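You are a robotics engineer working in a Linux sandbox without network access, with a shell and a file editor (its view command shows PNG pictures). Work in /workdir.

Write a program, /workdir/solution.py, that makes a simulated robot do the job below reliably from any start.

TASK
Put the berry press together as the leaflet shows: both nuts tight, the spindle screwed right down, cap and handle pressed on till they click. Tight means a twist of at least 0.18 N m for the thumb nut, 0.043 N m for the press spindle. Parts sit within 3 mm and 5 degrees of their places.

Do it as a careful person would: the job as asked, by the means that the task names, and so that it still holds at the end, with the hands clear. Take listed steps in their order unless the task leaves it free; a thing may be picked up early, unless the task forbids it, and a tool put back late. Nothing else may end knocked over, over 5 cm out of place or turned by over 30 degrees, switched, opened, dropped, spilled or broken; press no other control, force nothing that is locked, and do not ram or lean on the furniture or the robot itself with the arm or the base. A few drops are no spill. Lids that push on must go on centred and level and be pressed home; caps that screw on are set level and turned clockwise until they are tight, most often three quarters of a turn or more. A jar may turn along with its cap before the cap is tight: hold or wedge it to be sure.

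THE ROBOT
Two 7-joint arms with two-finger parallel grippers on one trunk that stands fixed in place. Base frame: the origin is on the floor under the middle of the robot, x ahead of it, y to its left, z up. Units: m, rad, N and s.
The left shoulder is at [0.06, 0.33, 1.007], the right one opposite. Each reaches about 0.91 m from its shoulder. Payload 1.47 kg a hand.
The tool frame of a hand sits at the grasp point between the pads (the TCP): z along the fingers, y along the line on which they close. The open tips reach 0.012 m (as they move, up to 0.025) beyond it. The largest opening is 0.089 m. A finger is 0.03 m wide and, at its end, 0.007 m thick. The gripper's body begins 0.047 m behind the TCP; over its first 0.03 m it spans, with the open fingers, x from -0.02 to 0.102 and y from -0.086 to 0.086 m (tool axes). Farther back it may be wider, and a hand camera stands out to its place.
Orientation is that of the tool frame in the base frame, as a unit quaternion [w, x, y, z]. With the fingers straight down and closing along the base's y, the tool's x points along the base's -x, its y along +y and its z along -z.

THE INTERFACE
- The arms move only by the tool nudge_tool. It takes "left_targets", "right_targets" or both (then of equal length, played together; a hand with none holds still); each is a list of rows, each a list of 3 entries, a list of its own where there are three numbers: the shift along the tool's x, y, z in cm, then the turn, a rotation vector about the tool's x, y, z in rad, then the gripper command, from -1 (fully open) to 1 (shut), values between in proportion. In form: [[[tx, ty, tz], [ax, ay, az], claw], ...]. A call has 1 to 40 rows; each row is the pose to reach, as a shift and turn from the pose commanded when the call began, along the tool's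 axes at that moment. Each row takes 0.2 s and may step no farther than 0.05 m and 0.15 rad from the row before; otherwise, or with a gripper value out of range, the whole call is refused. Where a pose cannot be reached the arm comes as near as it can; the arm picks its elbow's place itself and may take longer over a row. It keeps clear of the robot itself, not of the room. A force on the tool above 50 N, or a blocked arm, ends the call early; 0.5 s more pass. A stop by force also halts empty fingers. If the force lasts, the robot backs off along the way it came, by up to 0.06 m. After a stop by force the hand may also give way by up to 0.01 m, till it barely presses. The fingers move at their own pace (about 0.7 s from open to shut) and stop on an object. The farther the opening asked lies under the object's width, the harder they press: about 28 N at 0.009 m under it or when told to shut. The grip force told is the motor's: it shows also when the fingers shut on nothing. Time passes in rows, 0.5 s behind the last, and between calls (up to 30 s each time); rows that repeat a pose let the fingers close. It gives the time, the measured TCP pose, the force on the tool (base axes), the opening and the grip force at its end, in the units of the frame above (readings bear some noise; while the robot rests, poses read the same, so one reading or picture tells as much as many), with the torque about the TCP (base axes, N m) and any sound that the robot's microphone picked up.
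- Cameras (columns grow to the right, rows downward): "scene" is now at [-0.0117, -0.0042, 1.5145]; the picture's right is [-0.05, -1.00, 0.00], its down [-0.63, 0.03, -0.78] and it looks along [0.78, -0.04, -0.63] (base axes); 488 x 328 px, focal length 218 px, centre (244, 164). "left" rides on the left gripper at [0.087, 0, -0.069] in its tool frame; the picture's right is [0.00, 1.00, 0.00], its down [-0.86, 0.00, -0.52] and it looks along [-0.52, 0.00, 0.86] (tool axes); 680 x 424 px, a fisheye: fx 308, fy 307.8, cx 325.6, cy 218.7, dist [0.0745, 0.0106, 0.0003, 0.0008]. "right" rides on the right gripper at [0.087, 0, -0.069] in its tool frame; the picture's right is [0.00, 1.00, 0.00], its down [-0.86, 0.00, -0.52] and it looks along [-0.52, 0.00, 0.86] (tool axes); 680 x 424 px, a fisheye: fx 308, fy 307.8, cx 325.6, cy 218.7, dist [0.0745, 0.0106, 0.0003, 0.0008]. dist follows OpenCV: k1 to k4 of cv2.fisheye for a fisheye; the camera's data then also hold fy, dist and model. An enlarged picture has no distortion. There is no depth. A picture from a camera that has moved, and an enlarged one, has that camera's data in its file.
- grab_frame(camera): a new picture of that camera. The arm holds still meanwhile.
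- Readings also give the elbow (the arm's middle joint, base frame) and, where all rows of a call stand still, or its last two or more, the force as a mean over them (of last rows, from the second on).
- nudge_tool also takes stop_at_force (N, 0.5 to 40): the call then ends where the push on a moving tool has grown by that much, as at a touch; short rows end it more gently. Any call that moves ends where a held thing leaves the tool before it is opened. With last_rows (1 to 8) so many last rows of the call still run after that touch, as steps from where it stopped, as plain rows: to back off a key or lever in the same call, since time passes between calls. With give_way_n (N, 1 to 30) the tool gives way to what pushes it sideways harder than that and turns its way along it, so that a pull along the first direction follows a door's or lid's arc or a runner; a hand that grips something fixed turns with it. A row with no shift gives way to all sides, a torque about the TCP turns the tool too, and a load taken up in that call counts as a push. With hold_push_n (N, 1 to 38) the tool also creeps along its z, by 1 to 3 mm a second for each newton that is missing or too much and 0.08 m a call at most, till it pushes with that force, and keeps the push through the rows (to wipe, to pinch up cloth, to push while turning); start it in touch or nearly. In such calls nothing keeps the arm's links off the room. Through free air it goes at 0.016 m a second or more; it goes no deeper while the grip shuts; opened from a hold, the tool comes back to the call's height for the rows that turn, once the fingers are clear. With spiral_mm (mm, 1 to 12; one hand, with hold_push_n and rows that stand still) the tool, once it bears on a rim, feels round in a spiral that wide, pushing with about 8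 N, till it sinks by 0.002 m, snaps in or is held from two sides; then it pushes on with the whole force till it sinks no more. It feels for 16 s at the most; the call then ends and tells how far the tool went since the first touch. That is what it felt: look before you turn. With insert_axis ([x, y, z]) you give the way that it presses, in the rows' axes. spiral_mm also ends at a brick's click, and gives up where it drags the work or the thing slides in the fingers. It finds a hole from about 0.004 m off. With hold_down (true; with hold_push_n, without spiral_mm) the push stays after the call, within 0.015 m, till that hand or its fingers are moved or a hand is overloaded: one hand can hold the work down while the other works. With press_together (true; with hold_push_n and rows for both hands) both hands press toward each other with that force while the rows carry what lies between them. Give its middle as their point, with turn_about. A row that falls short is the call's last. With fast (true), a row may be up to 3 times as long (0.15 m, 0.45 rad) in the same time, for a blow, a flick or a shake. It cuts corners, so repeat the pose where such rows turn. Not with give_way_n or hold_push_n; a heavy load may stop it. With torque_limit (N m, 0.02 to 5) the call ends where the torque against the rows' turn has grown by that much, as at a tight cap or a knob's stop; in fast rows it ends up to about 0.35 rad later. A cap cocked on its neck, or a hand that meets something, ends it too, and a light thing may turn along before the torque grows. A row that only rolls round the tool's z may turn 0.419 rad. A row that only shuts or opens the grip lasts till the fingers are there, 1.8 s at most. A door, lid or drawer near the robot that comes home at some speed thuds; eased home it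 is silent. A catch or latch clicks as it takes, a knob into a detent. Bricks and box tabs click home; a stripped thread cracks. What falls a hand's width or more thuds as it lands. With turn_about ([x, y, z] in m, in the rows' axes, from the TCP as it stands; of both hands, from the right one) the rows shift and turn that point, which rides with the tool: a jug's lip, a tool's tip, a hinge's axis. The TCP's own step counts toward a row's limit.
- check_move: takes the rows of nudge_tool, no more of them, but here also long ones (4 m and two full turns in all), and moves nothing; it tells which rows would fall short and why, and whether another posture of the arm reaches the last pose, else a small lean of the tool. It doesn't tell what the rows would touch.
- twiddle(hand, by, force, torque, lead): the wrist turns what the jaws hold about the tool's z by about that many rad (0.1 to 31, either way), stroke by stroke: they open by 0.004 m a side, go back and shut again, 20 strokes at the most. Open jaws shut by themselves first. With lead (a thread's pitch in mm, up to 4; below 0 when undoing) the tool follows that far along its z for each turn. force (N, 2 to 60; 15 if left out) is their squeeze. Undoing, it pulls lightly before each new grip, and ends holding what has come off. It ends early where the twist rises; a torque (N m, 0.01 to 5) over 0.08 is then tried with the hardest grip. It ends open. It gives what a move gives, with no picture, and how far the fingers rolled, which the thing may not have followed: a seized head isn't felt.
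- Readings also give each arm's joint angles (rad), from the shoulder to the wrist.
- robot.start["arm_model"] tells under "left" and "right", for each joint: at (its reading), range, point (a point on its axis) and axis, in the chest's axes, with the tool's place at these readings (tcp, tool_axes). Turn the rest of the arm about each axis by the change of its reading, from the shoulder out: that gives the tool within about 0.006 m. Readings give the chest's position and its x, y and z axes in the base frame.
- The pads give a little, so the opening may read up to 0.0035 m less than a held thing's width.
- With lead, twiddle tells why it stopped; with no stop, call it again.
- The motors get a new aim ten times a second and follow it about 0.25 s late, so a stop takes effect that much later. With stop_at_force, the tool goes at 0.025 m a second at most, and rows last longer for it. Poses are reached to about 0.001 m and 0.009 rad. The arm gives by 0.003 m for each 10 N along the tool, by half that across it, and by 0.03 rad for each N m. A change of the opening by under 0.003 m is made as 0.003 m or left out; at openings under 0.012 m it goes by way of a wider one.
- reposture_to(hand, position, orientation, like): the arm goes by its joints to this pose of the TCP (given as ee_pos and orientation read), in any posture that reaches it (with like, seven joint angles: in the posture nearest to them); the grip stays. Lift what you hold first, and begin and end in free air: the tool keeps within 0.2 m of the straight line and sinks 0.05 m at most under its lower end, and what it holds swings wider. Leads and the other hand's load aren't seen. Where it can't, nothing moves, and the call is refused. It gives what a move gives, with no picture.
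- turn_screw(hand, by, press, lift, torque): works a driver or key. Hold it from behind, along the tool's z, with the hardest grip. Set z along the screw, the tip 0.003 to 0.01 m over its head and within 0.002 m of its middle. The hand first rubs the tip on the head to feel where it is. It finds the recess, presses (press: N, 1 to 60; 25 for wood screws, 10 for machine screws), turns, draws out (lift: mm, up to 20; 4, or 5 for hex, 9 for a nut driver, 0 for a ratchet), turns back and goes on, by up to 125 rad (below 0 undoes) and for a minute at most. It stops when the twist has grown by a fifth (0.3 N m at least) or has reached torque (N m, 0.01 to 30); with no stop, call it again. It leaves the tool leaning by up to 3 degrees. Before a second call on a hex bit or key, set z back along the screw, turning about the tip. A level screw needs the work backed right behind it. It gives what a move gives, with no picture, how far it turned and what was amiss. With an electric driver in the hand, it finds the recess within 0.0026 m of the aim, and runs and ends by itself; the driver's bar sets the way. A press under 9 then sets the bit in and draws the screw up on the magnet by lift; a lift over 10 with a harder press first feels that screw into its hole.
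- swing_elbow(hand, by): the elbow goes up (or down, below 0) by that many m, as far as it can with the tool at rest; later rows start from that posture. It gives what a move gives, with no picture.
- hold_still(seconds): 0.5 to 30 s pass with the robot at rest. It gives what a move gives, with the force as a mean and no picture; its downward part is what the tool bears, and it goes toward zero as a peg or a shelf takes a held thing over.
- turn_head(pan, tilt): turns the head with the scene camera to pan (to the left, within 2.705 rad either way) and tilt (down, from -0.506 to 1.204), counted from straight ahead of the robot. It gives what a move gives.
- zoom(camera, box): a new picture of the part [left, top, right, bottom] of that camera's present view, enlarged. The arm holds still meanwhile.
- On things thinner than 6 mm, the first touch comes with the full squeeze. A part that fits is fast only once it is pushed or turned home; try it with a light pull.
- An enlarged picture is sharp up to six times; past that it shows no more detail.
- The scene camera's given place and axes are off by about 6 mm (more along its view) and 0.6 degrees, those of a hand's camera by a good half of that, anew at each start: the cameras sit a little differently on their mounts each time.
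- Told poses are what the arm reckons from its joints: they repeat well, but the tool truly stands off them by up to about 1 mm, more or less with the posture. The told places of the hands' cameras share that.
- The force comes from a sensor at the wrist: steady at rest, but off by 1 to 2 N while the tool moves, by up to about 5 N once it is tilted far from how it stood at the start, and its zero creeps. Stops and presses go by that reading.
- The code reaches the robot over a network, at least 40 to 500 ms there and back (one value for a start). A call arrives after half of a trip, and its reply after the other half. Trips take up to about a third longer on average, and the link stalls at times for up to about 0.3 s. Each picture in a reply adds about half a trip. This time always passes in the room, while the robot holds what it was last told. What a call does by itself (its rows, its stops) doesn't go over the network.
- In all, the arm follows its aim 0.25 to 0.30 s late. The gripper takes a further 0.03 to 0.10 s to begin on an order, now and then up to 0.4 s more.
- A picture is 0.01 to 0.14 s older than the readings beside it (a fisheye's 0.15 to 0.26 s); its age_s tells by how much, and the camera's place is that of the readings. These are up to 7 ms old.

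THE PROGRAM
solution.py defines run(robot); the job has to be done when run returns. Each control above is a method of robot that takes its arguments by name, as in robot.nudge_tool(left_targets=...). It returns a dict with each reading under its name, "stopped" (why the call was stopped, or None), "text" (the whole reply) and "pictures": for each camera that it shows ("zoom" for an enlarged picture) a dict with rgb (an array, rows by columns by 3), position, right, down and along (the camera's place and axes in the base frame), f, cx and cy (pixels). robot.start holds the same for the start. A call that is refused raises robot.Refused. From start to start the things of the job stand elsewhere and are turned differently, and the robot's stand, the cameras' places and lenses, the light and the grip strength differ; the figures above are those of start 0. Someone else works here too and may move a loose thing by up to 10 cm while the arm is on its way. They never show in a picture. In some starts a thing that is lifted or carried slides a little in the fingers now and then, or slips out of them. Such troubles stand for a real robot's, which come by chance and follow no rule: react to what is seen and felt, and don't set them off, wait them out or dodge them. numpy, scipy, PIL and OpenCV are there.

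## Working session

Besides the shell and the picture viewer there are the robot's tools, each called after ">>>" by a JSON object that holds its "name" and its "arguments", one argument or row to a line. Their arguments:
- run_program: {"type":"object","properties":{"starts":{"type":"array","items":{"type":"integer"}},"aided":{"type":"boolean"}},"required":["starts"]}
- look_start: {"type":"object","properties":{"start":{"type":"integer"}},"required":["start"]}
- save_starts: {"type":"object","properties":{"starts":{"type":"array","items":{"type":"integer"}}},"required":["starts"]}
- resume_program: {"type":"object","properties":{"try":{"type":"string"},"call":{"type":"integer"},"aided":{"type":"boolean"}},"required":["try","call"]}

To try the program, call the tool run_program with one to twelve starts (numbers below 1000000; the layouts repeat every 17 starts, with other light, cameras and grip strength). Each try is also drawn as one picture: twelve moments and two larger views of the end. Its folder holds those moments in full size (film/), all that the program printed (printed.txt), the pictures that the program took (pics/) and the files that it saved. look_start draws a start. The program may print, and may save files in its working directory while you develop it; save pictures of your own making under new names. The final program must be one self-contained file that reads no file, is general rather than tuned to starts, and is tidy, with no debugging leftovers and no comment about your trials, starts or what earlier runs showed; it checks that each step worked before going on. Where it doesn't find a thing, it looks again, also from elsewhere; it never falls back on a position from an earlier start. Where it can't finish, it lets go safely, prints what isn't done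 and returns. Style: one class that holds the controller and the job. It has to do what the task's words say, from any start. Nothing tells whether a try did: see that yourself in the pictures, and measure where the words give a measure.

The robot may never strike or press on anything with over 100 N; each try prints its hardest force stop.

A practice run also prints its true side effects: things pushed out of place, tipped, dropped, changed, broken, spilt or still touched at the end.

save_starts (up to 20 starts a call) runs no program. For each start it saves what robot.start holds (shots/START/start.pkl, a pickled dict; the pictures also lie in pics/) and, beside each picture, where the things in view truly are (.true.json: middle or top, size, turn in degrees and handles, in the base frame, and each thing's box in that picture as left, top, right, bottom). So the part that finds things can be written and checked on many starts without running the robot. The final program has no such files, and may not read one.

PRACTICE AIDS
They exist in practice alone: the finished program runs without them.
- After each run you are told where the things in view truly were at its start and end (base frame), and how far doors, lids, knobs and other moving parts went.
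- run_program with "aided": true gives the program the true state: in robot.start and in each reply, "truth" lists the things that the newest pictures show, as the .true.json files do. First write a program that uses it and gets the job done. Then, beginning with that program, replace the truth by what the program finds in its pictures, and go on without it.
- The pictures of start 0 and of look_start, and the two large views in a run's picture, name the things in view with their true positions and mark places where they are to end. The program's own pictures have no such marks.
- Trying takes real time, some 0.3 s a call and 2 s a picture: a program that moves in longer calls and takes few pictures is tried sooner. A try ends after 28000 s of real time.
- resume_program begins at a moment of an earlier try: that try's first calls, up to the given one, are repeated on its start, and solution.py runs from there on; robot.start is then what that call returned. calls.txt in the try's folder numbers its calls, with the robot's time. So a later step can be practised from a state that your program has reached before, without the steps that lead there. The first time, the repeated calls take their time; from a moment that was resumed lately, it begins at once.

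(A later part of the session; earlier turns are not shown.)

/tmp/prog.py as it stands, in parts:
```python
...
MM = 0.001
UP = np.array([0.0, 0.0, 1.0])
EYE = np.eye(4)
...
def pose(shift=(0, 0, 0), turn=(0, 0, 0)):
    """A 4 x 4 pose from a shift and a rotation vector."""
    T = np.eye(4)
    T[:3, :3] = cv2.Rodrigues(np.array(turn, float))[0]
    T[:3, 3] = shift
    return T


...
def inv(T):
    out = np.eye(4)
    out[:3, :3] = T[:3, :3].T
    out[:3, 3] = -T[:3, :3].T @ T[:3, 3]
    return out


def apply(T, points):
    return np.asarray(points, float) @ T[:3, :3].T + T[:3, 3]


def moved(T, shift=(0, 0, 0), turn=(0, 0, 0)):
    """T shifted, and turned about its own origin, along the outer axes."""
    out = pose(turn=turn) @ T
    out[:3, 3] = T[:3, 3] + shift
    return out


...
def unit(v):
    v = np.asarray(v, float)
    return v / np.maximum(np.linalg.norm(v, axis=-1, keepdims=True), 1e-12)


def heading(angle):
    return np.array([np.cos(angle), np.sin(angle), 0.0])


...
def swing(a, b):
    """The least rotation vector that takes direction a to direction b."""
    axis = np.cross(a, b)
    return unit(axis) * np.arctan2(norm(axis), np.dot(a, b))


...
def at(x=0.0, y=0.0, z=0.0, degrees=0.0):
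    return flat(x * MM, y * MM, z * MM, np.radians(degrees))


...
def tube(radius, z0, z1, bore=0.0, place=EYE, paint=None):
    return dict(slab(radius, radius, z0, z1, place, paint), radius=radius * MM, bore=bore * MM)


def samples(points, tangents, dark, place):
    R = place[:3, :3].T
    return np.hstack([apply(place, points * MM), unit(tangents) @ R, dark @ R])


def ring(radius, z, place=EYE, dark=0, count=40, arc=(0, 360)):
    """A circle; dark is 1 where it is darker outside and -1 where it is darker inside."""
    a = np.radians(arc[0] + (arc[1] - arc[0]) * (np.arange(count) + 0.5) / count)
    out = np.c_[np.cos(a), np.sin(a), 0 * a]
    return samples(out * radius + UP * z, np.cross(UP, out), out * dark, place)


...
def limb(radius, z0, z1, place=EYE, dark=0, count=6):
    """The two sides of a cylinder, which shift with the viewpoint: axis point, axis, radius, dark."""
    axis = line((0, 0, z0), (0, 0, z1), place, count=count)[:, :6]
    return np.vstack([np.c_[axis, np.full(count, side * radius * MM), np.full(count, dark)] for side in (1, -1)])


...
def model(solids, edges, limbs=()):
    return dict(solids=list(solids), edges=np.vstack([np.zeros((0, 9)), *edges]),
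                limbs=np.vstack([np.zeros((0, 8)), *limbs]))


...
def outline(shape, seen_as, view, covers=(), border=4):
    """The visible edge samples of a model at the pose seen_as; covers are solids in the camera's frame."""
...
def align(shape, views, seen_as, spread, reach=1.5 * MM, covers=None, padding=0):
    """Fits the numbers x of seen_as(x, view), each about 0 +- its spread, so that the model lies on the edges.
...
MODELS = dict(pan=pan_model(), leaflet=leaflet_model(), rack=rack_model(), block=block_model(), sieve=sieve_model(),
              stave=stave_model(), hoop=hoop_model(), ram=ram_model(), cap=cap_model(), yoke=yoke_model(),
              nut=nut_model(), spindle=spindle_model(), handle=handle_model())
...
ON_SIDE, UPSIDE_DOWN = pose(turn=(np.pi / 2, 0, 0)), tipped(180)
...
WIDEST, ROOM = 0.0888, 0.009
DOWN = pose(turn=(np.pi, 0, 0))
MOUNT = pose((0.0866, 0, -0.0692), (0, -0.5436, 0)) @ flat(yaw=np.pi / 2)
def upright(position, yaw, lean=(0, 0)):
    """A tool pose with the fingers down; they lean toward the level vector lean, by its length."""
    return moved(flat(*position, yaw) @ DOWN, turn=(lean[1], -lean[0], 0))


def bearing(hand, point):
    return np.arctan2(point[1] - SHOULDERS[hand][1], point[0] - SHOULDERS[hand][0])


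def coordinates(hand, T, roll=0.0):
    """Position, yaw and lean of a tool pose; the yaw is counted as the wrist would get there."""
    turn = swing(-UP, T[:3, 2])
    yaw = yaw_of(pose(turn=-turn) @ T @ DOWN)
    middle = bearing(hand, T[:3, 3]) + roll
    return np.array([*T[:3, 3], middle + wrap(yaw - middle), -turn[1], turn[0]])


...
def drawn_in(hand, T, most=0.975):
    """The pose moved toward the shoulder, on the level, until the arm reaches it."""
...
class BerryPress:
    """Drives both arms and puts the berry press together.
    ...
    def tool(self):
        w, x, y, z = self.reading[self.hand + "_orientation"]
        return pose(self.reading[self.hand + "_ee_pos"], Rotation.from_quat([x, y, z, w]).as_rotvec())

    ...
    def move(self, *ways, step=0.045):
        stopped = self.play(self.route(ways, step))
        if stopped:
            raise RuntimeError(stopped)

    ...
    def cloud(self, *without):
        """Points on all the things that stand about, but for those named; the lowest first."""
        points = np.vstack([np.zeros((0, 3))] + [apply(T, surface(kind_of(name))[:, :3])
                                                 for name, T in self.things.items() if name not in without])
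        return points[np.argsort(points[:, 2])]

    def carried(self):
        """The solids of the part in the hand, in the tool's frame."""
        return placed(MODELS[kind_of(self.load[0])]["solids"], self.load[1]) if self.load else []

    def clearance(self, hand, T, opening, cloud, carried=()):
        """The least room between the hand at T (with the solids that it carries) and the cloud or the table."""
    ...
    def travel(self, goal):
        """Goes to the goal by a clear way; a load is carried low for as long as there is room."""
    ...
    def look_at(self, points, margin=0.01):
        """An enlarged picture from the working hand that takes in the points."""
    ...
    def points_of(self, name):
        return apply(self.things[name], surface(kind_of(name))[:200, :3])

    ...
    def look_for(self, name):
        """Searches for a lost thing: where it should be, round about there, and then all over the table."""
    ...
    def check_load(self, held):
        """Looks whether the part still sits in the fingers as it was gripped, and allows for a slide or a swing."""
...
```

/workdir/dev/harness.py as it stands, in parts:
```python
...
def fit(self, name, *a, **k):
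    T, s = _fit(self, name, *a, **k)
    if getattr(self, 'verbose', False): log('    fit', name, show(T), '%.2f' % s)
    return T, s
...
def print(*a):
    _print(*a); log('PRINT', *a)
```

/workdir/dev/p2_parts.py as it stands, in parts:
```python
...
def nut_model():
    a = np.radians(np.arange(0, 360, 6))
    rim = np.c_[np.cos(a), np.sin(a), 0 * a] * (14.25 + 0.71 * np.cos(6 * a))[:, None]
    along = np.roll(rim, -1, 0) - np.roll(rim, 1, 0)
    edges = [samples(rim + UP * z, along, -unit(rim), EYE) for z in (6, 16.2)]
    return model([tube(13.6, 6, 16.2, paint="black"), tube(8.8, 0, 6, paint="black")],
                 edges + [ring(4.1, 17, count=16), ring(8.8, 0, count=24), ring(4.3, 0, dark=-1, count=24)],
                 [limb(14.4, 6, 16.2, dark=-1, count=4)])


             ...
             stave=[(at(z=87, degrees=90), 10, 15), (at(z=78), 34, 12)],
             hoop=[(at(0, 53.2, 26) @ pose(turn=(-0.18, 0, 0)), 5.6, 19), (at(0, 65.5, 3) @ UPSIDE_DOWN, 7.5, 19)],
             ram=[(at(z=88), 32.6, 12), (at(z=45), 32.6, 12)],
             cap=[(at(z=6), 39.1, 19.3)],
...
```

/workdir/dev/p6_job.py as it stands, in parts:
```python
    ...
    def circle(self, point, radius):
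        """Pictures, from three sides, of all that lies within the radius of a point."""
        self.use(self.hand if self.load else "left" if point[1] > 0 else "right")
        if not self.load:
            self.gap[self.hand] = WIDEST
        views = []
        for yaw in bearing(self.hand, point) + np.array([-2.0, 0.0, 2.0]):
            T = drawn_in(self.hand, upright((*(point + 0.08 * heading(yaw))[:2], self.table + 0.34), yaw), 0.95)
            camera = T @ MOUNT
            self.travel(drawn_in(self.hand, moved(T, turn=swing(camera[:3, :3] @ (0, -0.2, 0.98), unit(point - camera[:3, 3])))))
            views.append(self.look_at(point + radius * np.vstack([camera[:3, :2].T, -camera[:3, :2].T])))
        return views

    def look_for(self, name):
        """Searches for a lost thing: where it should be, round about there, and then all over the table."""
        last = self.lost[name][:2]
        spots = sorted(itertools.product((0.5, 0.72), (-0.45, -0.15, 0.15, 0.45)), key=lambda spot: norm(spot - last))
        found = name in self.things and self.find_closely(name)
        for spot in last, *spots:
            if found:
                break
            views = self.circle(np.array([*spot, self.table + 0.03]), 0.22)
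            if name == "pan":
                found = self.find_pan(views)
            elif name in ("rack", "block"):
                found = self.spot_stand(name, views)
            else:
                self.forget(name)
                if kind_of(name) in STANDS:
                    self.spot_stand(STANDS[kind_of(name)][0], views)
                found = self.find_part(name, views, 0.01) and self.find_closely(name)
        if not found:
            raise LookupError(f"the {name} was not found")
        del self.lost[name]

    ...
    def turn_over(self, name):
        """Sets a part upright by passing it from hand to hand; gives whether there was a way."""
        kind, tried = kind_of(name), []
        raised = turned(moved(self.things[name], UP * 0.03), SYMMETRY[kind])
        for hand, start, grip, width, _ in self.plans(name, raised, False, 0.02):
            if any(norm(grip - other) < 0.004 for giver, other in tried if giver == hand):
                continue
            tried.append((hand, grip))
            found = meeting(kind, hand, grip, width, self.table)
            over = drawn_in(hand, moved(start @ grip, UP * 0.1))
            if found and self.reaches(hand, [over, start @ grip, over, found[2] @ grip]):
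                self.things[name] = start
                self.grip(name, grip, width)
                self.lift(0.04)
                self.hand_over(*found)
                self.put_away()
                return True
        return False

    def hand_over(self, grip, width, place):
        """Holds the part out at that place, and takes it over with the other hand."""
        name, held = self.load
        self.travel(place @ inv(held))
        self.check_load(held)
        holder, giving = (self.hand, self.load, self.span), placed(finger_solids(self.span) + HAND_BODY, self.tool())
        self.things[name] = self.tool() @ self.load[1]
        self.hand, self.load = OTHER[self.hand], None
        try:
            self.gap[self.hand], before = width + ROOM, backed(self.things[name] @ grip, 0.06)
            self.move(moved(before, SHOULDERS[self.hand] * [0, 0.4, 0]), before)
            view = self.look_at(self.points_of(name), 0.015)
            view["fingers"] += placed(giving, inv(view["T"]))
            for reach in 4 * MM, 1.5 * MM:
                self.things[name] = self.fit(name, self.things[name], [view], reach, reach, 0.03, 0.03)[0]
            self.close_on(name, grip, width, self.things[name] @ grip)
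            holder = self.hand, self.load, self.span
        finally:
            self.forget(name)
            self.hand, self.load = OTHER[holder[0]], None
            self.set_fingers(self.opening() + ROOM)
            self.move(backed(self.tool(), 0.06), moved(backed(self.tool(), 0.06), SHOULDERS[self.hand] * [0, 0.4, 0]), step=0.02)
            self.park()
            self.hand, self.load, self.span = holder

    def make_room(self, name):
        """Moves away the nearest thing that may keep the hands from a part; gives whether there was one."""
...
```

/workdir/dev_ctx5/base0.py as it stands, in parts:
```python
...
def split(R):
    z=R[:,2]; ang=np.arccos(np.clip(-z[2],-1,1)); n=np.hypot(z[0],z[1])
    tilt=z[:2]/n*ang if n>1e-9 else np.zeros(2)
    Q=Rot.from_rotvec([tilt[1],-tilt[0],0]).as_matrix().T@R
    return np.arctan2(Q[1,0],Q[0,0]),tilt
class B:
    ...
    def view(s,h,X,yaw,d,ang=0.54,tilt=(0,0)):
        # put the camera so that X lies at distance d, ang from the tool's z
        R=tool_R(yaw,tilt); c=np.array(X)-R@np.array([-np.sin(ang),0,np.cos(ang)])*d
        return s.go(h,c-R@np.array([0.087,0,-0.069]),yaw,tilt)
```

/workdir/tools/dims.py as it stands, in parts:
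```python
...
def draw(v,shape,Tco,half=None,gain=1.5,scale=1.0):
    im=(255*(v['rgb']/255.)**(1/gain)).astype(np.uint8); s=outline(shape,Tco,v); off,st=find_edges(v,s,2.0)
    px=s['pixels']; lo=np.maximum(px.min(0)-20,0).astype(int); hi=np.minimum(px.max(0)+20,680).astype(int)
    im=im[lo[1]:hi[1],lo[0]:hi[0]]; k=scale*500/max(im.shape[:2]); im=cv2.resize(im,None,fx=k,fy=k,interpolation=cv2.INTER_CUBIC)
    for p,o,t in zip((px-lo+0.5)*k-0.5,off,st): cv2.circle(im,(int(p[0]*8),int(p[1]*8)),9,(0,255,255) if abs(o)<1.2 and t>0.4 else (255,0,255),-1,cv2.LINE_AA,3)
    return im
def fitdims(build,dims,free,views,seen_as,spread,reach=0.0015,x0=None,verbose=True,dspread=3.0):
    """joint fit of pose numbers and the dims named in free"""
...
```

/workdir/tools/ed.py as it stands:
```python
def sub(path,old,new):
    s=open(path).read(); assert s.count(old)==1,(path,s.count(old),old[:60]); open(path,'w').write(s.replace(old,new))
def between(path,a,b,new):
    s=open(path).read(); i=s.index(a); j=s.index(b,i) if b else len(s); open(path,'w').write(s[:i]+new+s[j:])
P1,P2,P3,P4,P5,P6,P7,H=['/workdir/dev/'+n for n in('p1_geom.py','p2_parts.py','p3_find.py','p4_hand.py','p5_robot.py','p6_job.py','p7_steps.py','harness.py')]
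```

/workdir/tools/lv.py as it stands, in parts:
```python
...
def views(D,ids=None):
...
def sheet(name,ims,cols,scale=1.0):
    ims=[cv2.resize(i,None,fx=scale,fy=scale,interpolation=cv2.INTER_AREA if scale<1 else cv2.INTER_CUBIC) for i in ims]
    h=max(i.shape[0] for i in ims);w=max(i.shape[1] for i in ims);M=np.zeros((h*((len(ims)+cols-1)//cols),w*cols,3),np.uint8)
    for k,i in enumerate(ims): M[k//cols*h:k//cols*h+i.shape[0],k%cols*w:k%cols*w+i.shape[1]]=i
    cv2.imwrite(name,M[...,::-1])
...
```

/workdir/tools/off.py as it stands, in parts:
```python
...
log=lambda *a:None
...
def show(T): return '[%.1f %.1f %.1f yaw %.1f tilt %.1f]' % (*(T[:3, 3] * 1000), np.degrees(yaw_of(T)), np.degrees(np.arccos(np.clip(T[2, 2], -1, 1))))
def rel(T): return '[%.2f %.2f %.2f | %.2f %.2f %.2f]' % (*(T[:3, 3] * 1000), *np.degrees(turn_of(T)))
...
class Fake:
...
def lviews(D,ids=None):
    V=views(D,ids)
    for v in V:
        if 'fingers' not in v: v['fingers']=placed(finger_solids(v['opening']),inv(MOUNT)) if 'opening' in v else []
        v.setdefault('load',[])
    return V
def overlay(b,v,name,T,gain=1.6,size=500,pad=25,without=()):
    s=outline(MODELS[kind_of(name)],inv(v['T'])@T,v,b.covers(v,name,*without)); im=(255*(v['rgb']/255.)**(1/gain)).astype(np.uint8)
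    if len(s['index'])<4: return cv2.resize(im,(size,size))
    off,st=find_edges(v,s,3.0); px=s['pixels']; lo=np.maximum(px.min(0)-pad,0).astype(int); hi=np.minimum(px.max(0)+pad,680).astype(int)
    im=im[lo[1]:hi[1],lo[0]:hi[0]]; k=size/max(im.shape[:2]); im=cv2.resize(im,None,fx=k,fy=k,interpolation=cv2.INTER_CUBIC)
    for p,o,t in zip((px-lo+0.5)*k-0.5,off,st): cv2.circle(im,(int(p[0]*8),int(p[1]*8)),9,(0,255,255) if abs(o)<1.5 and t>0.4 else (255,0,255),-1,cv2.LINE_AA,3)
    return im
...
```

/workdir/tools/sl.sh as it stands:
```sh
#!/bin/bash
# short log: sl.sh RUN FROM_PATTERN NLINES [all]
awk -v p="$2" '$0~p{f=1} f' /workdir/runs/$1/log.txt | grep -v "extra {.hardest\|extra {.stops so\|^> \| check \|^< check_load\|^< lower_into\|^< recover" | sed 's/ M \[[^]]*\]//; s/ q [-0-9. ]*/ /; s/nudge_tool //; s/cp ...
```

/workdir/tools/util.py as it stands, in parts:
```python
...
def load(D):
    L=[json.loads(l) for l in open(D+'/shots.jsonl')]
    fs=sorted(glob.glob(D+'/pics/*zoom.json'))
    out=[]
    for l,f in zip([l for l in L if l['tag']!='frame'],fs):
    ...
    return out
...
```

```bash
cd /workdir && cat > /tmp/t.py <<'EOF'
from off import *
import dims as D
def build(d):
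    a=np.radians(np.arange(0,360,6))
    def rim(r,z,dark):
        p=np.c_[np.cos(a),np.sin(a),0*a]*(r+d['amp']*np.cos(6*a)+d['amp2']*np.cos(12*a))[:,None]
        return samples(p+UP*z,np.roll(p,-1,0)-np.roll(p,1,0),-unit(p)*dark,EYE)
    return model([tube(13.5,d['z0'],d['z1'],paint='black'),tube(d['rb'],d['zb'],d['z0'],paint='black')],
      [rim(d['r'],d['z0'],0),rim(d['r'],d['z1'],0),ring(d['rb'],d['zb'],count=30),ring(d['bore'],0,count=24),ring(d['tbore'],17,count=24)],
      [limb(d['rb'],1,5.5,count=4)])
d=dict(r=14.25,amp=0.71,amp2=0,z0=6.8,z1=16.2,rb=9.0,zb=0.6,bore=5.0,tbore=4.1)
ims=[]
for run,ids in (('024_start66',[171,172,173]),('024_start64',[47,48,49]),('024_start67',[34,35,36])):
    V=lviews('/workdir/runs/'+run,ids+[ids[-1]+1]); T0=V[3]['state']['things']['nut 2']
    best=None
    for deg in (0,15,30,45):
      for k in range(3):
        T=moved(T0@at(degrees=deg),np.random.default_rng(k).normal(size=3)*0.0007*(k>0))
        x,s=align(build(d),V[:3],lambda x,v: inv(v['T'])@moved(T,x[:3],x[3:]),[0.002]*3+[0.1]*3,0.002)
        if not best or s>best[0]: best=s,moved(T,x[:3],x[3:])
    T=best[1]; sa=lambda x,v: inv(v['T'])@moved(T,x[:3],x[3:])
    x,e=D.fitdims(build,d,list(d),V[:3],sa,[0.002]*3+[0.05]*3,0.0008,dspread=0.5); print(show(moved(T,x[:3],x[3:])),V[0]['state']['table'])
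    ims+=[D.draw(v,build(e),sa(x,v),gain=2.2,scale=0.85) for v in V[:3]]
sheet('/workdir/v/a.png',ims,3)
EOF
tools/py /tmp/t.py
```

```text
[(171, 0.27, 0.82), (172, 0.19, 0.84), (173, 0.56, 0.59)]
{'r': (14.25, 0.08), 'amp': (0.74, 0.1), 'amp2': (0.04, 0.1), 'z0': (7.05, 0.13), 'z1': (16.21, 0.13), 'rb': (9.26, 0.13), 'zb': (0.71, 0.14), 'bore': (5.38, 0.35), 'tbore': (4.02, 0.2)}
[529.0 -213.5 757.0 yaw 153.6 tilt 88.1] 0.7394000000000001
[(47, 0.78, 0.64), (48, 0.85, 0.24), (49, 0.69, 0.54)]
{'r': (14.29, 0.04), 'amp': (0.7, 0.04), 'amp2': (0.0, 0.04), 'z0': (6.62, 0.22), 'z1': (16.29, 0.27), 'rb': (8.38, 0.05), 'zb': (0.5, 0.25), 'bore': (5.34, 0.06), 'tbore': (4.1, 0.5)}
[624.0 -301.3 756.7 yaw 136.4 tilt 179.6] 0.7399
[(34, 0.69, 0.42), (35, 0.76, 0.35), (36, 0.76, 0.38)]
{'r': (14.18, 0.04), 'amp': (0.7, 0.05), 'amp2': (0.01, 0.05), 'z0': (6.65, 0.15), 'z1': (16.43, 0.12), 'rb': (9.02, 0.21), 'zb': (0.48, 0.23), 'bore': (5.0, 0.5), 'tbore': (4.1, 0.08)}
[476.8 -322.3 747.1 yaw -148.2 tilt 42.1] 0.7401
```

View /workdir/v/a.png

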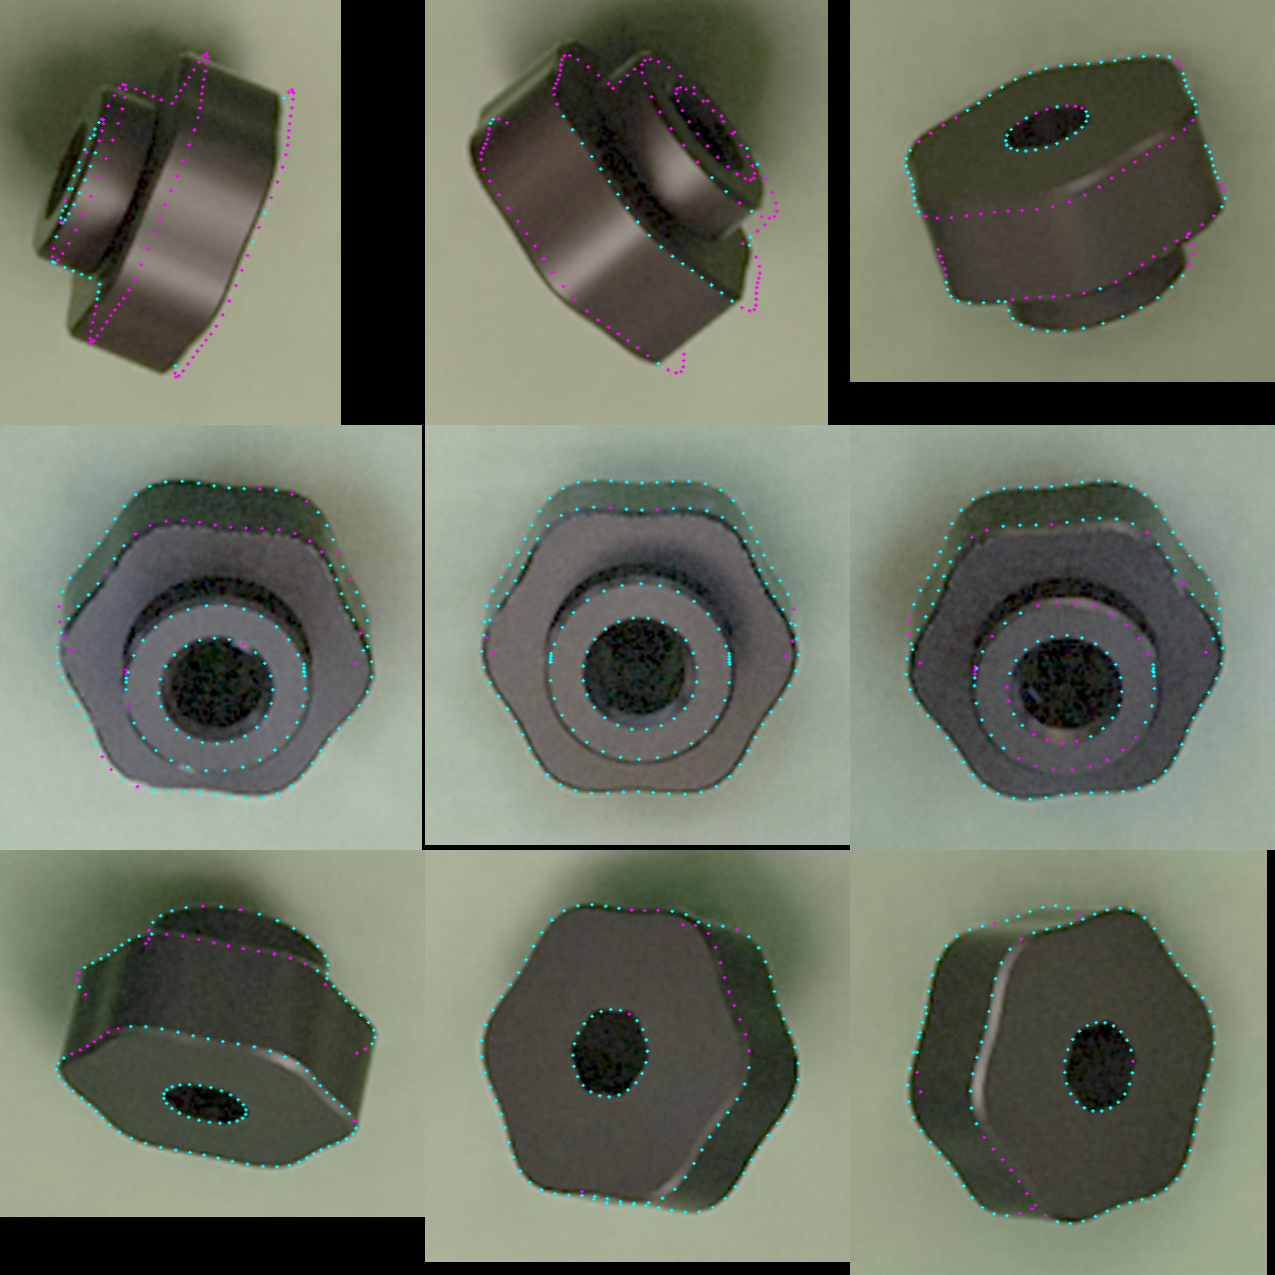

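```bash
cd /workdir && grep -n "    locate\|find part\|calibrate\|refine" runs/024_start66/log.txt | grep -v "0.00[0-9] None" | cut -c1-140 | head -60; cat > /tmp/t.py <<'EOF'
from off import *
for r in '64 65 66 67'.split():
    v=lviews('/workdir/runs/024_start'+r,[14])[0]; print(r,{h:rel(inv(MOUNT)@m) for h,m in v['state']['mount'].items()},v['state']['table'])
V=lviews('/workdir/runs/024_start66',[170,171,172,173])
for v in V: print(show(v['tool']@DOWN))
EOF
tools/py /tmp/t.py; grep -n "#45[89]\|#46[0-5] " runs/024_start66/log.txt | cut -c1-220
```

```text
25:> calibrate right
37:< calibrate cpu 0.9  pan [564.8 -7.0 740.6 yaw 90.1 tilt 0.0] d [4.51 -3.40 1.35 | 0.16 0.04 -0.64]
38:> calibrate left
52:< calibrate cpu 0.8  pan [564.5 -6.3 739.4 yaw 89.8 tilt 0.0] d [-0.26 0.71 -1.20 | 0.00 0.00 -0.26]
53:> refine
54:< refine cpu 2.1  leaflet [827.8 -91.9 741.1 yaw 3.2 tilt 0.0] d [3.98 -4.28 1.74 | -0.00 0.00 -0.59]; rack [678.5 271.8 741.0 yaw 155.8 
62:    locate nut 1 0.64
117:    locate nut 1 0.60
177:    locate nut 1 0.59
237:    locate nut 1 0.60
295:    locate nut 1 0.60
569:    find part nut 1 0.010 None [382.1 86.9 754.5 yaw 17.5 tilt 64.8] free 0.010
837:    locate cap 0.76
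867:    find part cap 0.273 None [578.9 397.0 741.7 yaw 121.0 tilt 2.2] free 0.273
877:    find part cap 0.080 None [581.1 396.1 741.7 yaw -134.0 tilt 7.1] free 0.080
892:    locate nut 2 0.65
926:    find part nut 2 0.131 None [531.4 -212.3 756.3 yaw -152.4 tilt 92.5] free 0.131
936:    find part nut 2 0.042 None [528.9 -212.6 757.1 yaw -136.0 tilt 88.0] free 0.042
950:    locate nut 2 0.27
961:    find part nut 2 0.030 None [528.9 -213.6 756.4 yaw 153.3 tilt 87.0] free 0.030
980:    locate nut 2 0.35
991:    find part nut 2 0.043 None [529.2 -212.8 756.9 yaw -132.0 tilt 88.2] free 0.043
1010:    locate nut 2 0.36
1036:    locate nut 2 0.40
1047:    find part nut 2 0.036 None [529.4 -213.9 756.1 yaw -126.3 tilt 87.0] free 0.036
1066:    locate nut 2 0.27
1077:    find part nut 2 0.037 None [529.3 -214.2 756.8 yaw -81.3 tilt 89.8] free 0.037
1096:    locate nut 2 0.42
1122:    locate nut 2 0.41
1133:    find part nut 2 0.026 None [529.7 -213.8 756.0 yaw 171.8 tilt 87.8] free 0.026
1152:    locate nut 2 0.27
1163:    find part nut 2 0.038 None [529.4 -214.3 756.4 yaw -82.4 tilt 88.6] free 0.038
1182:    locate nut 2 0.47
1238:    find part nut 2 0.056 None [526.9 -349.2 747.4 yaw -165.6 tilt 43.3] free 0.056
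1250:    locate nut 2 0.56
1289:    locate handle 0.49
1349:    locate handle 0.50
1407:    locate handle 0.48
1453:    locate handle 0.48
1511:    locate handle 0.46
1569:    locate handle 0.47
1627:    locate handle 0.47
1685:    locate handle 0.49
1743:    locate handle 0.47
1801:    locate handle 0.48
1863:    locate yoke 0.81
1895:    find part yoke 0.278 None [653.8 -366.0 746.6 yaw -119.9 tilt 1.5] free 0.278
1905:    find part yoke 0.137 None [654.6 -366.7 767.2 yaw -116.1 tilt 178.4] free 0.137
1919:    locate yoke 0.74
1988:    locate hoop 0.87
2018:    find part hoop 0.226 None [504.3 427.8 753.6 yaw 20.8 tilt 10.4] free 0.226
2028:    find part hoop 0.039 None [504.6 427.6 753.6 yaw 20.7 tilt 10.9] free 0.039
2040:    locate hoop 0.90
64 {'left': '[-1.46 -4.96 -0.80 | -0.39 0.12 0.30]', 'right': '[-1.83 -0.87 -0.68 | 0.05 -0.01 0.10]'} 0.7399
65 {'left': '[1.34 3.27 -2.93 | -0.06 -0.18 0.22]', 'right': '[0.19 -2.41 0.87 | -0.14 0.31 0.09]'} 0.7399
66 {'left': '[-1.53 -6.82 2.97 | 0.15 -0.44 1.04]', 'right': '[3.86 -4.89 -2.06 | -0.18 -0.20 0.51]'} 0.7394000000000001
67 {'left': '[-0.34 -0.48 -0.34 | -0.15 0.35 0.00]', 'right': '[-0.24 0.84 -6.98 | -0.04 0.24 -0.20]'} 0.7401
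[489.4 -210.6 828.8 yaw -34.3 tilt 22.8]
[509.2 -285.5 1079.8 yaw -99.6 tilt 3.4]
[599.9 -187.0 1078.6 yaw 14.5 tilt 4.0]
[471.1 -145.8 1079.6 yaw 129.1 tilt 3.6]
946:  #458 t=1772 nudge_tool right n=22  pos [489.4, -210.6, 828.8] F [-1.3, 1.3, 0.9] M [-0.22, -0.14, -0.06] op 38.8 q -0.3 0.0 0.5 2.6 -0.6 0.1 1.3
949:  #459 picture 170 right f=1704
952:  #460 t=1777 nudge_tool right n=10  pos [509.2, -285.5, 1079.8] F [-0.5, 1.4, 0.8] M [-0.22, -0.08, 0.01] op 88.7 q -0.4 -0.1 0.4 1.8 0.1 1.4 1.8
954:  #461 picture 171 right f=1664
955:  #462 t=1781 nudge_tool right n=16  pos [599.9, -187.0, 1078.6] F [-0.1, 0.9, 1.0] M [-0.13, -0.05, 0.03] op 88.7 q -0.2 0.4 0.6 1.2 -0.2 1.6 0.1
957:  #463 picture 172 right f=1664
958:  #464 t=1786 nudge_tool right n=16  pos [471.1, -145.8, 1079.6] F [-0.5, 1.1, 0.7] M [-0.17, -0.08, 0.01] op 88.7 q -0.4 -0.2 0.8 1.8 0.0 1.4 -1.9
960:  #465 picture 173 right f=1665
```

```bash
cd /workdir && cat > tools/cal3.py <<'EOF'
from off import *
run=sys.argv[1]; hand=sys.argv[2]
V=[v for v in lviews('/workdir/runs/'+run,list(range(0,int(sys.argv[3]) if len(sys.argv)>3 else 70))) if v['camera']==hand]
st=V[-1]['state']; b=BerryPress(Fake(0)); b.__dict__.update(st); pan0=st['things']['pan']; m0=st['mount'][hand]
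for v in V: v['T']=v['tool']@m0
use=[]
for v in V:
    s=outline(MODELS['pan'],inv(v['T'])@pan0,v,v['fingers'])
    if len(s['index'])>250 and not v['load']:
        x,sup=align(MODELS['pan'],[v],lambda x,v: inv(v['T']@pose(turn=(x[0],x[1],0)))@pan0,[0.01,0.01],0.004,lambda v:v['fingers'])
        x3,sup3=align(MODELS['pan'],[v],lambda x,v: inv(v['T']@pose(x[3:],turn=x[:3]))@pan0,[0.01]*3+[0.004]*3,0.004,lambda v:v['fingers'])
        print(v['id'],show(v['tool']@DOWN),len(s['index']),'turn',np.degrees(x).round(2),'%.2f'%sup,' 6dof',rel(pose(x3[3:],x3[:3])),'%.2f'%sup3); use.append(v)
def cal(views,pan,mount):
    for reach in 4*MM,2*MM,1.5*MM:
        def poses(x): return moved(mount,x[:3],x[3:6]),moved(pan,(*x[6:8],0),x[8:])
        def seen_as(x,view):
            c,t=poses(x); return inv(view['tool']@c)@t
        x,s=align(MODELS['pan'],views,seen_as,[0.004]*3+[0.007]*3+[0.01,0.01,0.003,0.003,0.03],reach,lambda v:v['fingers']); mount,pan=poses(x)
    print(len(views),'mount change',rel(inv(m0)@mount),'pan',rel(inv(pan0)@pan),'%.2f'%s)
cal([v for v in use if 4<=v['id']<12],pan0,m0); cal([v for v in use if v['id']<12],pan0,m0); cal(use,pan0,m0)
EOF
tools/py tools/cal3.py 024_start66 right 45; tools/py tools/cal3.py 024_start64 right 60
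```

```text
3 [559.6 -120.0 1091.1 yaw -0.3 tilt 25.7] 618 turn [-0.06  0.17] 0.93  6dof [1.31 2.12 2.14 | 0.13 -0.11 0.39] 0.94
4 [560.8 -2.4 1018.6 yaw -92.6 tilt 0.3] 591 turn [-0.03  0.09] 0.76  6dof [0.40 -0.35 1.63 | -0.05 -0.08 0.30] 0.91
5 [560.3 -3.6 1018.4 yaw -9.9 tilt 0.1] 577 turn [-0.   -0.14] 0.86  6dof [-0.01 -0.97 0.93 | -0.14 -0.18 0.15] 0.94
6 [560.0 -3.7 1020.1 yaw 75.8 tilt 0.3] 591 turn [ 0.2  -0.06] 0.87  6dof [0.04 -1.09 0.83 | 0.03 -0.12 0.20] 0.91
7 [560.2 -3.3 1018.5 yaw 159.4 tilt 0.1] 576 turn [0.13 0.07] 0.88  6dof [0.79 -0.75 0.77 | 0.03 -0.11 0.19] 0.89
30 [497.3 -230.4 1080.3 yaw -92.4 tilt 4.1] 546 turn [0.03 0.32] 0.83  6dof [3.33 -1.62 3.52 | -0.23 -0.12 0.11] 0.91
31 [573.4 -119.6 1078.9 yaw 22.2 tilt 4.0] 523 turn [-0.2  -0.17] 0.96  6dof [1.11 0.94 2.16 | 0.10 -0.41 -0.10] 0.96
32 [442.1 -94.5 1080.4 yaw 136.5 tilt 3.9] 532 turn [0.4  0.06] 0.86  6dof [-0.56 -1.91 0.53 | 0.28 0.10 0.39] 0.89
33 [652.9 -237.7 1080.0 yaw -101.8 tilt 9.2] 511 turn [0.18 0.24] 0.83  6dof [3.33 -3.20 1.08 | -0.16 -0.08 0.29] 0.93
34 [638.1 -171.2 1079.6 yaw 15.4 tilt 19.3] 517 turn [-0.19  0.19] 0.88  6dof [2.18 2.96 2.71 | 0.19 -0.25 0.15] 0.95
35 [617.6 -109.3 1078.9 yaw 131.9 tilt 9.1] 368 turn [ 0.2 -0.3] 0.85  6dof [-1.79 0.53 0.45 | 0.32 -0.05 0.19] 0.90
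4 mount change [0.84 -0.60 1.04 | -0.00 -0.27 0.45] pan [-0.75 -0.24 0.00 | -0.03 0.02 -0.27] 0.91
5 mount change [-0.92 -0.60 1.02 | 0.01 0.30 -0.49] pan [-0.67 -0.28 0.00 | -0.02 0.03 0.84] 0.91
11 mount change [-1.00 0.02 0.90 | 0.11 0.32 -0.51] pan [-1.00 -0.37 0.00 | -0.06 0.29 0.84] 0.90
3 [559.2 -120.0 1089.3 yaw -0.0 tilt 25.9] 584 turn [-0.15  0.03] 0.90  6dof [2.43 -0.19 1.49 | -0.19 -0.38 0.06] 0.93
4 [609.3 -10.1 1019.1 yaw -96.0 tilt 0.0] 588 turn [0.1  0.15] 0.86  6dof [2.33 -2.65 0.40 | -0.40 -0.27 0.14] 0.94
5 [608.0 -10.7 1019.4 yaw -12.4 tilt 0.2] 584 turn [-0.1   0.02] 0.89  6dof [1.95 -0.80 0.34 | -0.23 -0.38 -0.08] 0.95
6 [608.9 -10.2 1018.4 yaw 73.0 tilt 0.1] 556 turn [-0.02 -0.12] 0.93  6dof [-0.38 -1.15 0.10 | -0.20 -0.05 0.09] 0.94
7 [607.5 -10.9 1019.7 yaw 156.5 tilt 0.2] 544 turn [-0.02 -0.08] 0.92  6dof [0.97 -0.89 -0.43 | -0.14 -0.27 0.14] 0.94
33 [527.8 -180.3 1080.0 yaw -88.2 tilt 4.3] 483 turn [-0.08  0.06] 0.92  6dof [1.06 -1.61 0.90 | -0.27 -0.09 -0.04] 0.94
34 [597.3 -64.6 1079.6 yaw 26.3 tilt 4.3] 322 turn [-0.12 -0.17] 0.90  6dof [1.54 -0.18 0.33 | -0.11 -0.41 -0.11] 0.94
35 [462.4 -49.6 1079.6 yaw 141.0 tilt 4.1] 421 turn [ 0.11 -0.  ] 0.96  6dof [0.51 -0.48 -1.71 | 0.01 -0.15 -0.04] 0.96
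44 [596.2 -374.8 1079.1 yaw -112.0 tilt 4.2] 326 turn [-0.02  0.06] 0.93  6dof [1.36 -0.02 -1.05 | 0.02 -0.05 0.11] 0.93
55 [595.5 -374.6 1078.8 yaw -111.6 tilt 4.2] 339 turn [-0.02  0.11] 0.92  6dof [1.50 0.02 -0.66 | 0.02 0.02 0.17] 0.92
4 mount change [0.05 -0.16 0.25 | -0.00 -0.02 0.03] pan [0.31 0.65 0.00 | 0.09 -0.31 0.06] 0.89
5 mount change [-0.00 -0.71 0.02 | -0.12 0.04 -0.18] pan [-0.08 0.40 0.00 | -0.01 -0.26 0.28] 0.90
10 mount change [0.18 -0.79 -0.10 | -0.14 0.00 -0.17] pan [-0.10 0.47 0.00 | 0.04 -0.19 0.27] 0.91
```

```bash
cd /workdir && cat > /tmp/t.py <<'EOF'
from off import *
ims=[]
ids=[int(l.split()[2]) for l in open('/workdir/runs/024_start67/log.txt') if ' picture ' in l and 'left f=4' in l]
print(ids)
for v in lviews('/workdir/runs/024_start67',[i for i in ids if i>=78][:3]):
    b=BerryPress(Fake(0)); b.__dict__.update(v['state']); held=b.load[1]; v['load']=[]; best=(0,None)
    for ax in np.arange(-0.4,0.41,0.08):
      for ay in (-0.3,-0.15,0,0.15,0.3):
        P=at(z=19); T=v['tool']@P@pose(turn=(ax,ay,0))@inv(P)@held
        for r in 8*MM,3*MM: T,s=b.fit('hoop',T,[v],r,r,0.1,0.1)
        best=max(best,(s,T),key=lambda f:f[0])
    H=inv(v['tool'])@best[1]; print('%.2f'%best[0],'opening',v['opening'],'nominal',rel(held),'now',rel(H),'change at pad',rel(inv(at(z=19))@H@inv(held)@at(z=19)))
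    pad=apply(inv(H),[0,0,0.019]); print('pad in hoop r %.1f z %.1f'%(np.hypot(*pad[:2])*1000,pad[2]*1000))
    ims.append(overlay(b,v,'hoop',best[1]))
sheet('/workdir/v/a.png',ims,3)
EOF
tools/py /tmp/t.py
```

```text
[78, 80, 82, 84, 86, 88, 90, 92, 94, 96, 98, 100, 102, 104, 113, 115, 117]
0.77 opening 0.0056 nominal [-0.66 -65.50 15.95 | 0.00 0.00 -0.00] now [0.28 -63.66 41.25 | -20.91 0.21 -0.04] change at pad [0.95 -1.38 1.72 | -20.91 0.21 -0.04]
pad in hoop r 67.4 z 1.9
0.85 opening 0.0052 nominal [-0.66 -65.50 15.95 | 0.00 0.00 -0.00] now [0.55 -65.56 33.67 | -13.44 0.65 -0.08] change at pad [1.25 -1.15 2.41 | -13.44 0.65 -0.08]
pad in hoop r 67.2 z 1.0
0.78 opening 0.0056 nominal [-0.17 -65.50 16.28 | 0.00 0.00 -0.00] now [0.19 -63.54 40.90 | -21.28 0.08 -0.01] change at pad [0.36 -1.52 0.66 | -21.28 0.08 -0.01]
pad in hoop r 67.2 z 2.7
```

```bash
cd /workdir && cat > /tmp/p2.py <<'EOF'
from ed import *
sub(P2,"(at(0, 65.5, 3) @ UPSIDE_DOWN, 7.5, 19)],","\n                   (at(0, 67.2, 3) @ pose(turn=(0.3, 0, 0)) @ UPSIDE_DOWN, 6, 19)],")
sub(P2,"5.6, 19), \n","5.6, 19),\n")
sub(P2,"for z in (6, 16.2)]","for z in (6.6, 16.2)]")
sub(P2,'''edges + [ring(4.1, 17, count=16), ring(8.8, 0, count=24), ring(4.3, 0, dark=-1, count=24)],
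                 [limb(14.4, 6, 16.2, dark=-1, count=4)])''','''edges + [ring(4.1, 17, count=16), ring(8.9, 0.4, count=24), ring(5.3, 0, dark=-1, count=24)],
                 [limb(14.4, 6.6, 16.2, dark=-1, count=4)])''')
sub(P2,'''tube(13.6, 6, 16.2, paint="black"), tube(8.8, 0, 6, paint="black")''','''tube(13.6, 6.4, 16.4, paint="black"), tube(8.8, 0, 6.4, paint="black")''')
between(P6,'        views = []\n        for yaw in bearing(self.hand, point)','    def look_for(','''        views, cloud = [], self.cloud()
        for yaw in bearing(self.hand, point) + np.array([-2.0, 0.0, 2.0]):
            for height in np.arange(0.06 + 1.15 * radius, 0.4, 0.03):
                T = drawn_in(self.hand, upright(point + max(radius - 0.14, 0) * heading(yaw) + UP * height, yaw), 0.95)
                camera = T @ MOUNT
                T = drawn_in(self.hand, moved(T, turn=swing(camera[:3, :3] @ (0, -0.9 * radius, 1), unit(point - camera[:3, 3]))))
                if self.clearance(self.hand, T, WIDEST, cloud, self.carried()) > 0.025:
                    break
            self.travel(T)
            views.append(self.look_at(point + radius * np.vstack([camera[:3, :2].T, -camera[:3, :2].T])))
        return views

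''')
sub(P6,'''        self.travel(place @ inv(held))
        self.check_load(held)
''','''        self.travel(drawn_in(self.hand, moved(self.tool(), UP * (place - self.tool())[2, 3])))
        self.move(place @ inv(held))
        self.check_load(held)
''')
sub(P6,'''            for reach in 4 * MM, 1.5 * MM:
                self.things[name] = self.fit(name, self.things[name], [view], reach, reach, 0.03, 0.03)[0]
''','''            for reach in max(0.12 * np.ptp(self.points_of(name), axis=0).max(), 4 * MM), 4 * MM, 1.5 * MM:
                self.things[name] = self.fit(name, self.things[name], [view], reach, reach, 0.05, 0.05)[0]
''')
sub(P6,'''            self.hand, self.load, self.span = holder
''','''            self.hand, self.load, self.span = holder
            self.move(upright(self.tool()[:3, 3], coordinates(self.hand, self.tool())[3]))
''')
sub(P6,'''[over, start @ grip, over, found[2] @ grip]''','''[over, start @ grip, drawn_in(hand, moved(over, UP * 0.28)), found[2] @ grip]''')
EOF
tools/py /tmp/p2.py; tools/sl.sh 024_start66 "^STATE nut 2 .529.4 -214.3" 60 | grep -v "load 0" | tail -42; tools/sl.sh 024_start64 "^STATE nut 2" 60 all | grep -v "load 0" | tail -32
```

```text
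STATE nut 2 [529.4 -214.3 756.4 yaw -82.4 tilt 88.6]
PRINT nut 2 tilt 89
< take  
  #527 picture 196 right f=1695
    locate nut 2 0.47
< locate True nut 2 [529.5 -214.3 752.9 yaw 155.3 tilt 88.6] d [0.17 -0.01 -3.46 | -0.00 -0.00 -2.36]
  #529 t=2022 right n=6 {'sf': 5} pos [505.8, -195.7, 771.1] F [-1.9, 0.6, 3.0] op 37.1 
< take  held [22.49 -0.00 26.71 | -0.00 -110.00 -0.00]
  #531 t=2026 right n=9 {'sf': 18} pos [505.8, -196.0, 809.6] F [-1.2, 0.8, 0.0] op 29.6 
  #533 picture 197 right f=1207
  #535 t=2033 right n=11 {'sf': 3} pos [520.8, -337.4, 778.0] F [0.0, 1.1, 0.3] op 29.6 STOP row 7 (right hand): asked
< let_go  nut 2 [525.7 -350.2 745.9 yaw -180.0 tilt 44.9] d 
  #539 t=2043 reposture_to right n=0 {'position': [0.42, -0.46199999999999997, 1.097], 'orientation': [0, 1, 0, 0], 'like': [0.475, -0.419, -0.651, 1.981, -0.246, 1.504, -0.117]} pos [420.1,
  #541 picture 198 right f=1664
  #543 picture 199 right f=1664
  #545 picture 200 right f=1664
    find part nut 2 0.056 None [526.9 -349.2 747.4 yaw -165.6 tilt 43.3] free 0.056
< look_for  nut 2 [526.9 -349.2 747.4 yaw -165.6 tilt 43.3] d [1.19 1.00 1.73 | -12.43 10.51 7.91]
< stage  nut 2 [526.9 -349.2 747.4 yaw -165.6 tilt 43.3] d [-2.45 -134.99 -9.02 | 80.11 -8.50 -38.06]
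STATE nut 2 [526.9 -349.2 747.4 yaw -165.6 tilt 43.3]
PRINT nut 2 tilt 43
  #548 picture 201 right f=1704
    locate nut 2 0.56
< locate True nut 2 [527.9 -349.1 745.8 yaw -46.0 tilt 43.3] d [1.02 0.15 -1.59 | 0.00 0.00 -0.43]
  #550 t=2082 right n=7 {'sf': 5} pos [516.5, -340.8, 771.0] F [-1.8, 1.0, 0.7] op 36.7 
< take  held [2.74 -0.00 29.00 | -177.27 -0.00 31.26]
  #552 t=2086 right n=9 {'sf': 18} pos [516.0, -340.5, 811.6] F [-1.5, 0.9, 0.5] op 29.9 
  #554 picture 202 right f=1242
  #556 t=2093 right n=12 {'sf': 3} pos [607.8, -324.9, 769.6] F [0.0, 1.0, 1.0] op 29.9 STOP row 7 (right hand): asked
< let_go  nut 2 [600.4 -325.0 741.4 yaw -0.1 tilt 0.2] d 
< stage  nut 2 [600.4 -325.0 739.4 yaw 0.0 tilt 0.0] d [73.52 24.24 -7.95 | -42.95 44.62 154.65]
STATE nut 2 [600.4 -325.0 739.4 yaw 0.0 tilt 0.0]
PRINT nut 2 tilt 0
  #561 picture 203 right f=794
    locate handle 0.49
< locate True handle [434.6 -399.7 740.2 yaw 112.7 tilt 0.0] d [0.24 -0.46 0.05 | -0.00 0.00 -1.20]
  #563 t=2110 right n=6 {'sf': 5} pos [434.6, -400.4, 767.1] F [-0.6, 1.1, 0.7] op 32.6 
< take  held [-0.21 -0.00 26.68 | -0.00 -180.00 -0.00]
  #565 t=2114 right n=9 {'sf': 18} pos [434.5, -399.8, 807.0] F [-0.8, 1.0, 0.5] op 24.1 
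     extra {'the right wrist leant on something, up to 32 N': '', 'hardest press of base, trunk or arm so far': '36 N', 'stops so far': 6}
STATE nut 2 [624.1 -301.3 756.1 yaw -136.6 tilt 180.0]
PRINT nut 2 tilt 180
< take  
< take  
< take  
  #276 t=585 right n=16  pos [623.8, -302.0, 836.7] F [-0.4, 0.0, 0.2] op 26.9 
  #277 picture 50 right f=1701
    locate nut 2 0.70
< locate True nut 2 [623.6 -300.8 756.2 yaw -128.9 tilt 180.0] d [-0.44 0.55 0.13 | 0.00 0.00 0.32]
  #278 t=588 right n=3  pos [624.3, -300.2, 805.9] F [-0.4, 0.2, 0.1] op 26.9 
  #279 t=590 right n=6 {'sf': 5} pos [622.8, -300.8, 776.7] F [-0.3, 0.0, -0.1] op 26.9 
  #280 t=591 right n=2  pos [623.1, -301.2, 777.0] F [-0.4, -0.3, 0.4] op 17.5 
  #281 t=594 right n=9 {'sf': 18} pos [623.6, -301.2, 816.8] F [-0.3, 0.0, -0.1] op 17.5 
  #282 t=597 right n=14  pos [499.7, -21.1, 1139.4] F [-0.7, 0.1, -0.4] op 17.5 
  #283 picture 51 right f=1324
  #284 t=602 left n=17  pos [500.9, 92.3, 1141.2] F [1.0, 0.9, -0.8] op 36.3 
  #285 picture 52 left f=1710
  #286 t=604 left n=3  pos [499.4, 58.6, 1137.2] F [0.9, 1.0, -1.1] op 36.3 
  #287 t=606 left n=7 {'sf': 5} pos [498.2, 28.0, 1138.3] F [0.8, 1.2, -1.0] op 36.3 
  #288 t=607 left n=2  pos [498.5, 28.6, 1138.4] F [1.0, 2.2, -0.5] op 30.0 
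  #289 t=608 right n=2  pos [499.7, -21.5, 1139.8] F [-1.1, -1.1, 0.3] op 26.5 
  #290 t=612 right n=13  pos [500.7, -213.3, 1139.4] F [-0.7, 0.1, -0.2] op 26.5 
  #291 t=615 right n=14  pos [420.9, -461.4, 1097.4] F [-0.4, 0.1, 0.1] op 26.5 
  #292 t=617 reposture_to right n=0 {'position': [0.42, -0.46199999999999997, 1.097], 'orientation': [0, 1, 0, 0], 'like': [0.103, -0.344, -0.367, 1.99, -0.126, 1.473, -0.232]} pos [420.5, -
< hand_over  held [-0.06 -0.00 32.81 | -180.00 -0.00 -0.00] d [-0.53 0.30 12.04 | -173.87 46.59 0.00]
  #293 t=622 left n=14  pos [500.1, -75.7, 802.5] F [-0.7, 0.1, -0.6] op 30.0 
  #294 picture 53 left f=1259
  #295 t=624 left n=3  pos [500.5, -75.5, 783.2] F [-0.8, 0.2, -0.8] op 30.0 
```

```bash
cd /workdir && for r in 021_start47 021_start36 021_start37 024_start64; do grep -A3 "< locate True nut" runs/$r/log.txt | grep "n=2 " | sed 's/.* op \([0-9.]*\).*/\1/' | tr '\n' ' '; echo; done; grep -B2 -A12 "STATE nut 2 .476" runs/024_start67/log.txt | cut -c1-170
```

```text
< look_for cpu 30.4  nut 2 [476.7 -322.3 747.8 yaw 91.6 tilt 44.5] d 
CHECKPOINT 139 flipped nut 2 t=374 cpu 124
STATE nut 2 [476.7 -322.3 747.8 yaw 91.6 tilt 44.5]
PRINT nut 2 tilt 44
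> stage nut 2
> take nut 2 False 0.0
  #140 check every row is in reach
  #141 t=391 nudge_tool right n=12  pos [485.7, -293.3, 833.1] F [-0.3, 0.1, -0.2] M [0.01, -0.03, 0.01] op 37.4 q -0.7 0.3 0.9 2.2 -0.6 1.0 0.0
> locate nut 2
  #142 picture 37 right f=1704
    locate nut 2 0.58
< locate cpu 1.2 True nut 2 [477.3 -322.6 746.3 yaw -149.3 tilt 44.5] d [0.55 -0.21 -1.51 | 0.00 0.00 -0.96]
  #143 t=393 nudge_tool right n=3  pos [486.0, -301.6, 802.2] F [-0.2, 0.2, -0.1] M [0.0, -0.01, 0.01] op 37.4 q -0.7 0.3 0.9 2.2 -0.7 0.9 0.1
  #144 t=395 nudge_tool right n=6 {'stop_at_force': 5} pos [484.3, -310.5, 775.1] F [0.3, -0.2, -0.3] M [0.03, 0.05, -0.02] op 37.4 q -0.6 0.4 0.8 2.3 -0.8 0.9 0.1
  #145 t=396 nudge_tool right n=2  pos [484.4, -310.5, 775.2] F [0.1, 0.1, -0.3] M [-0.02, 0.01, 0.0] op 30.0 q -0.6 0.4 0.8 2.3 -0.8 0.9 0.1
```

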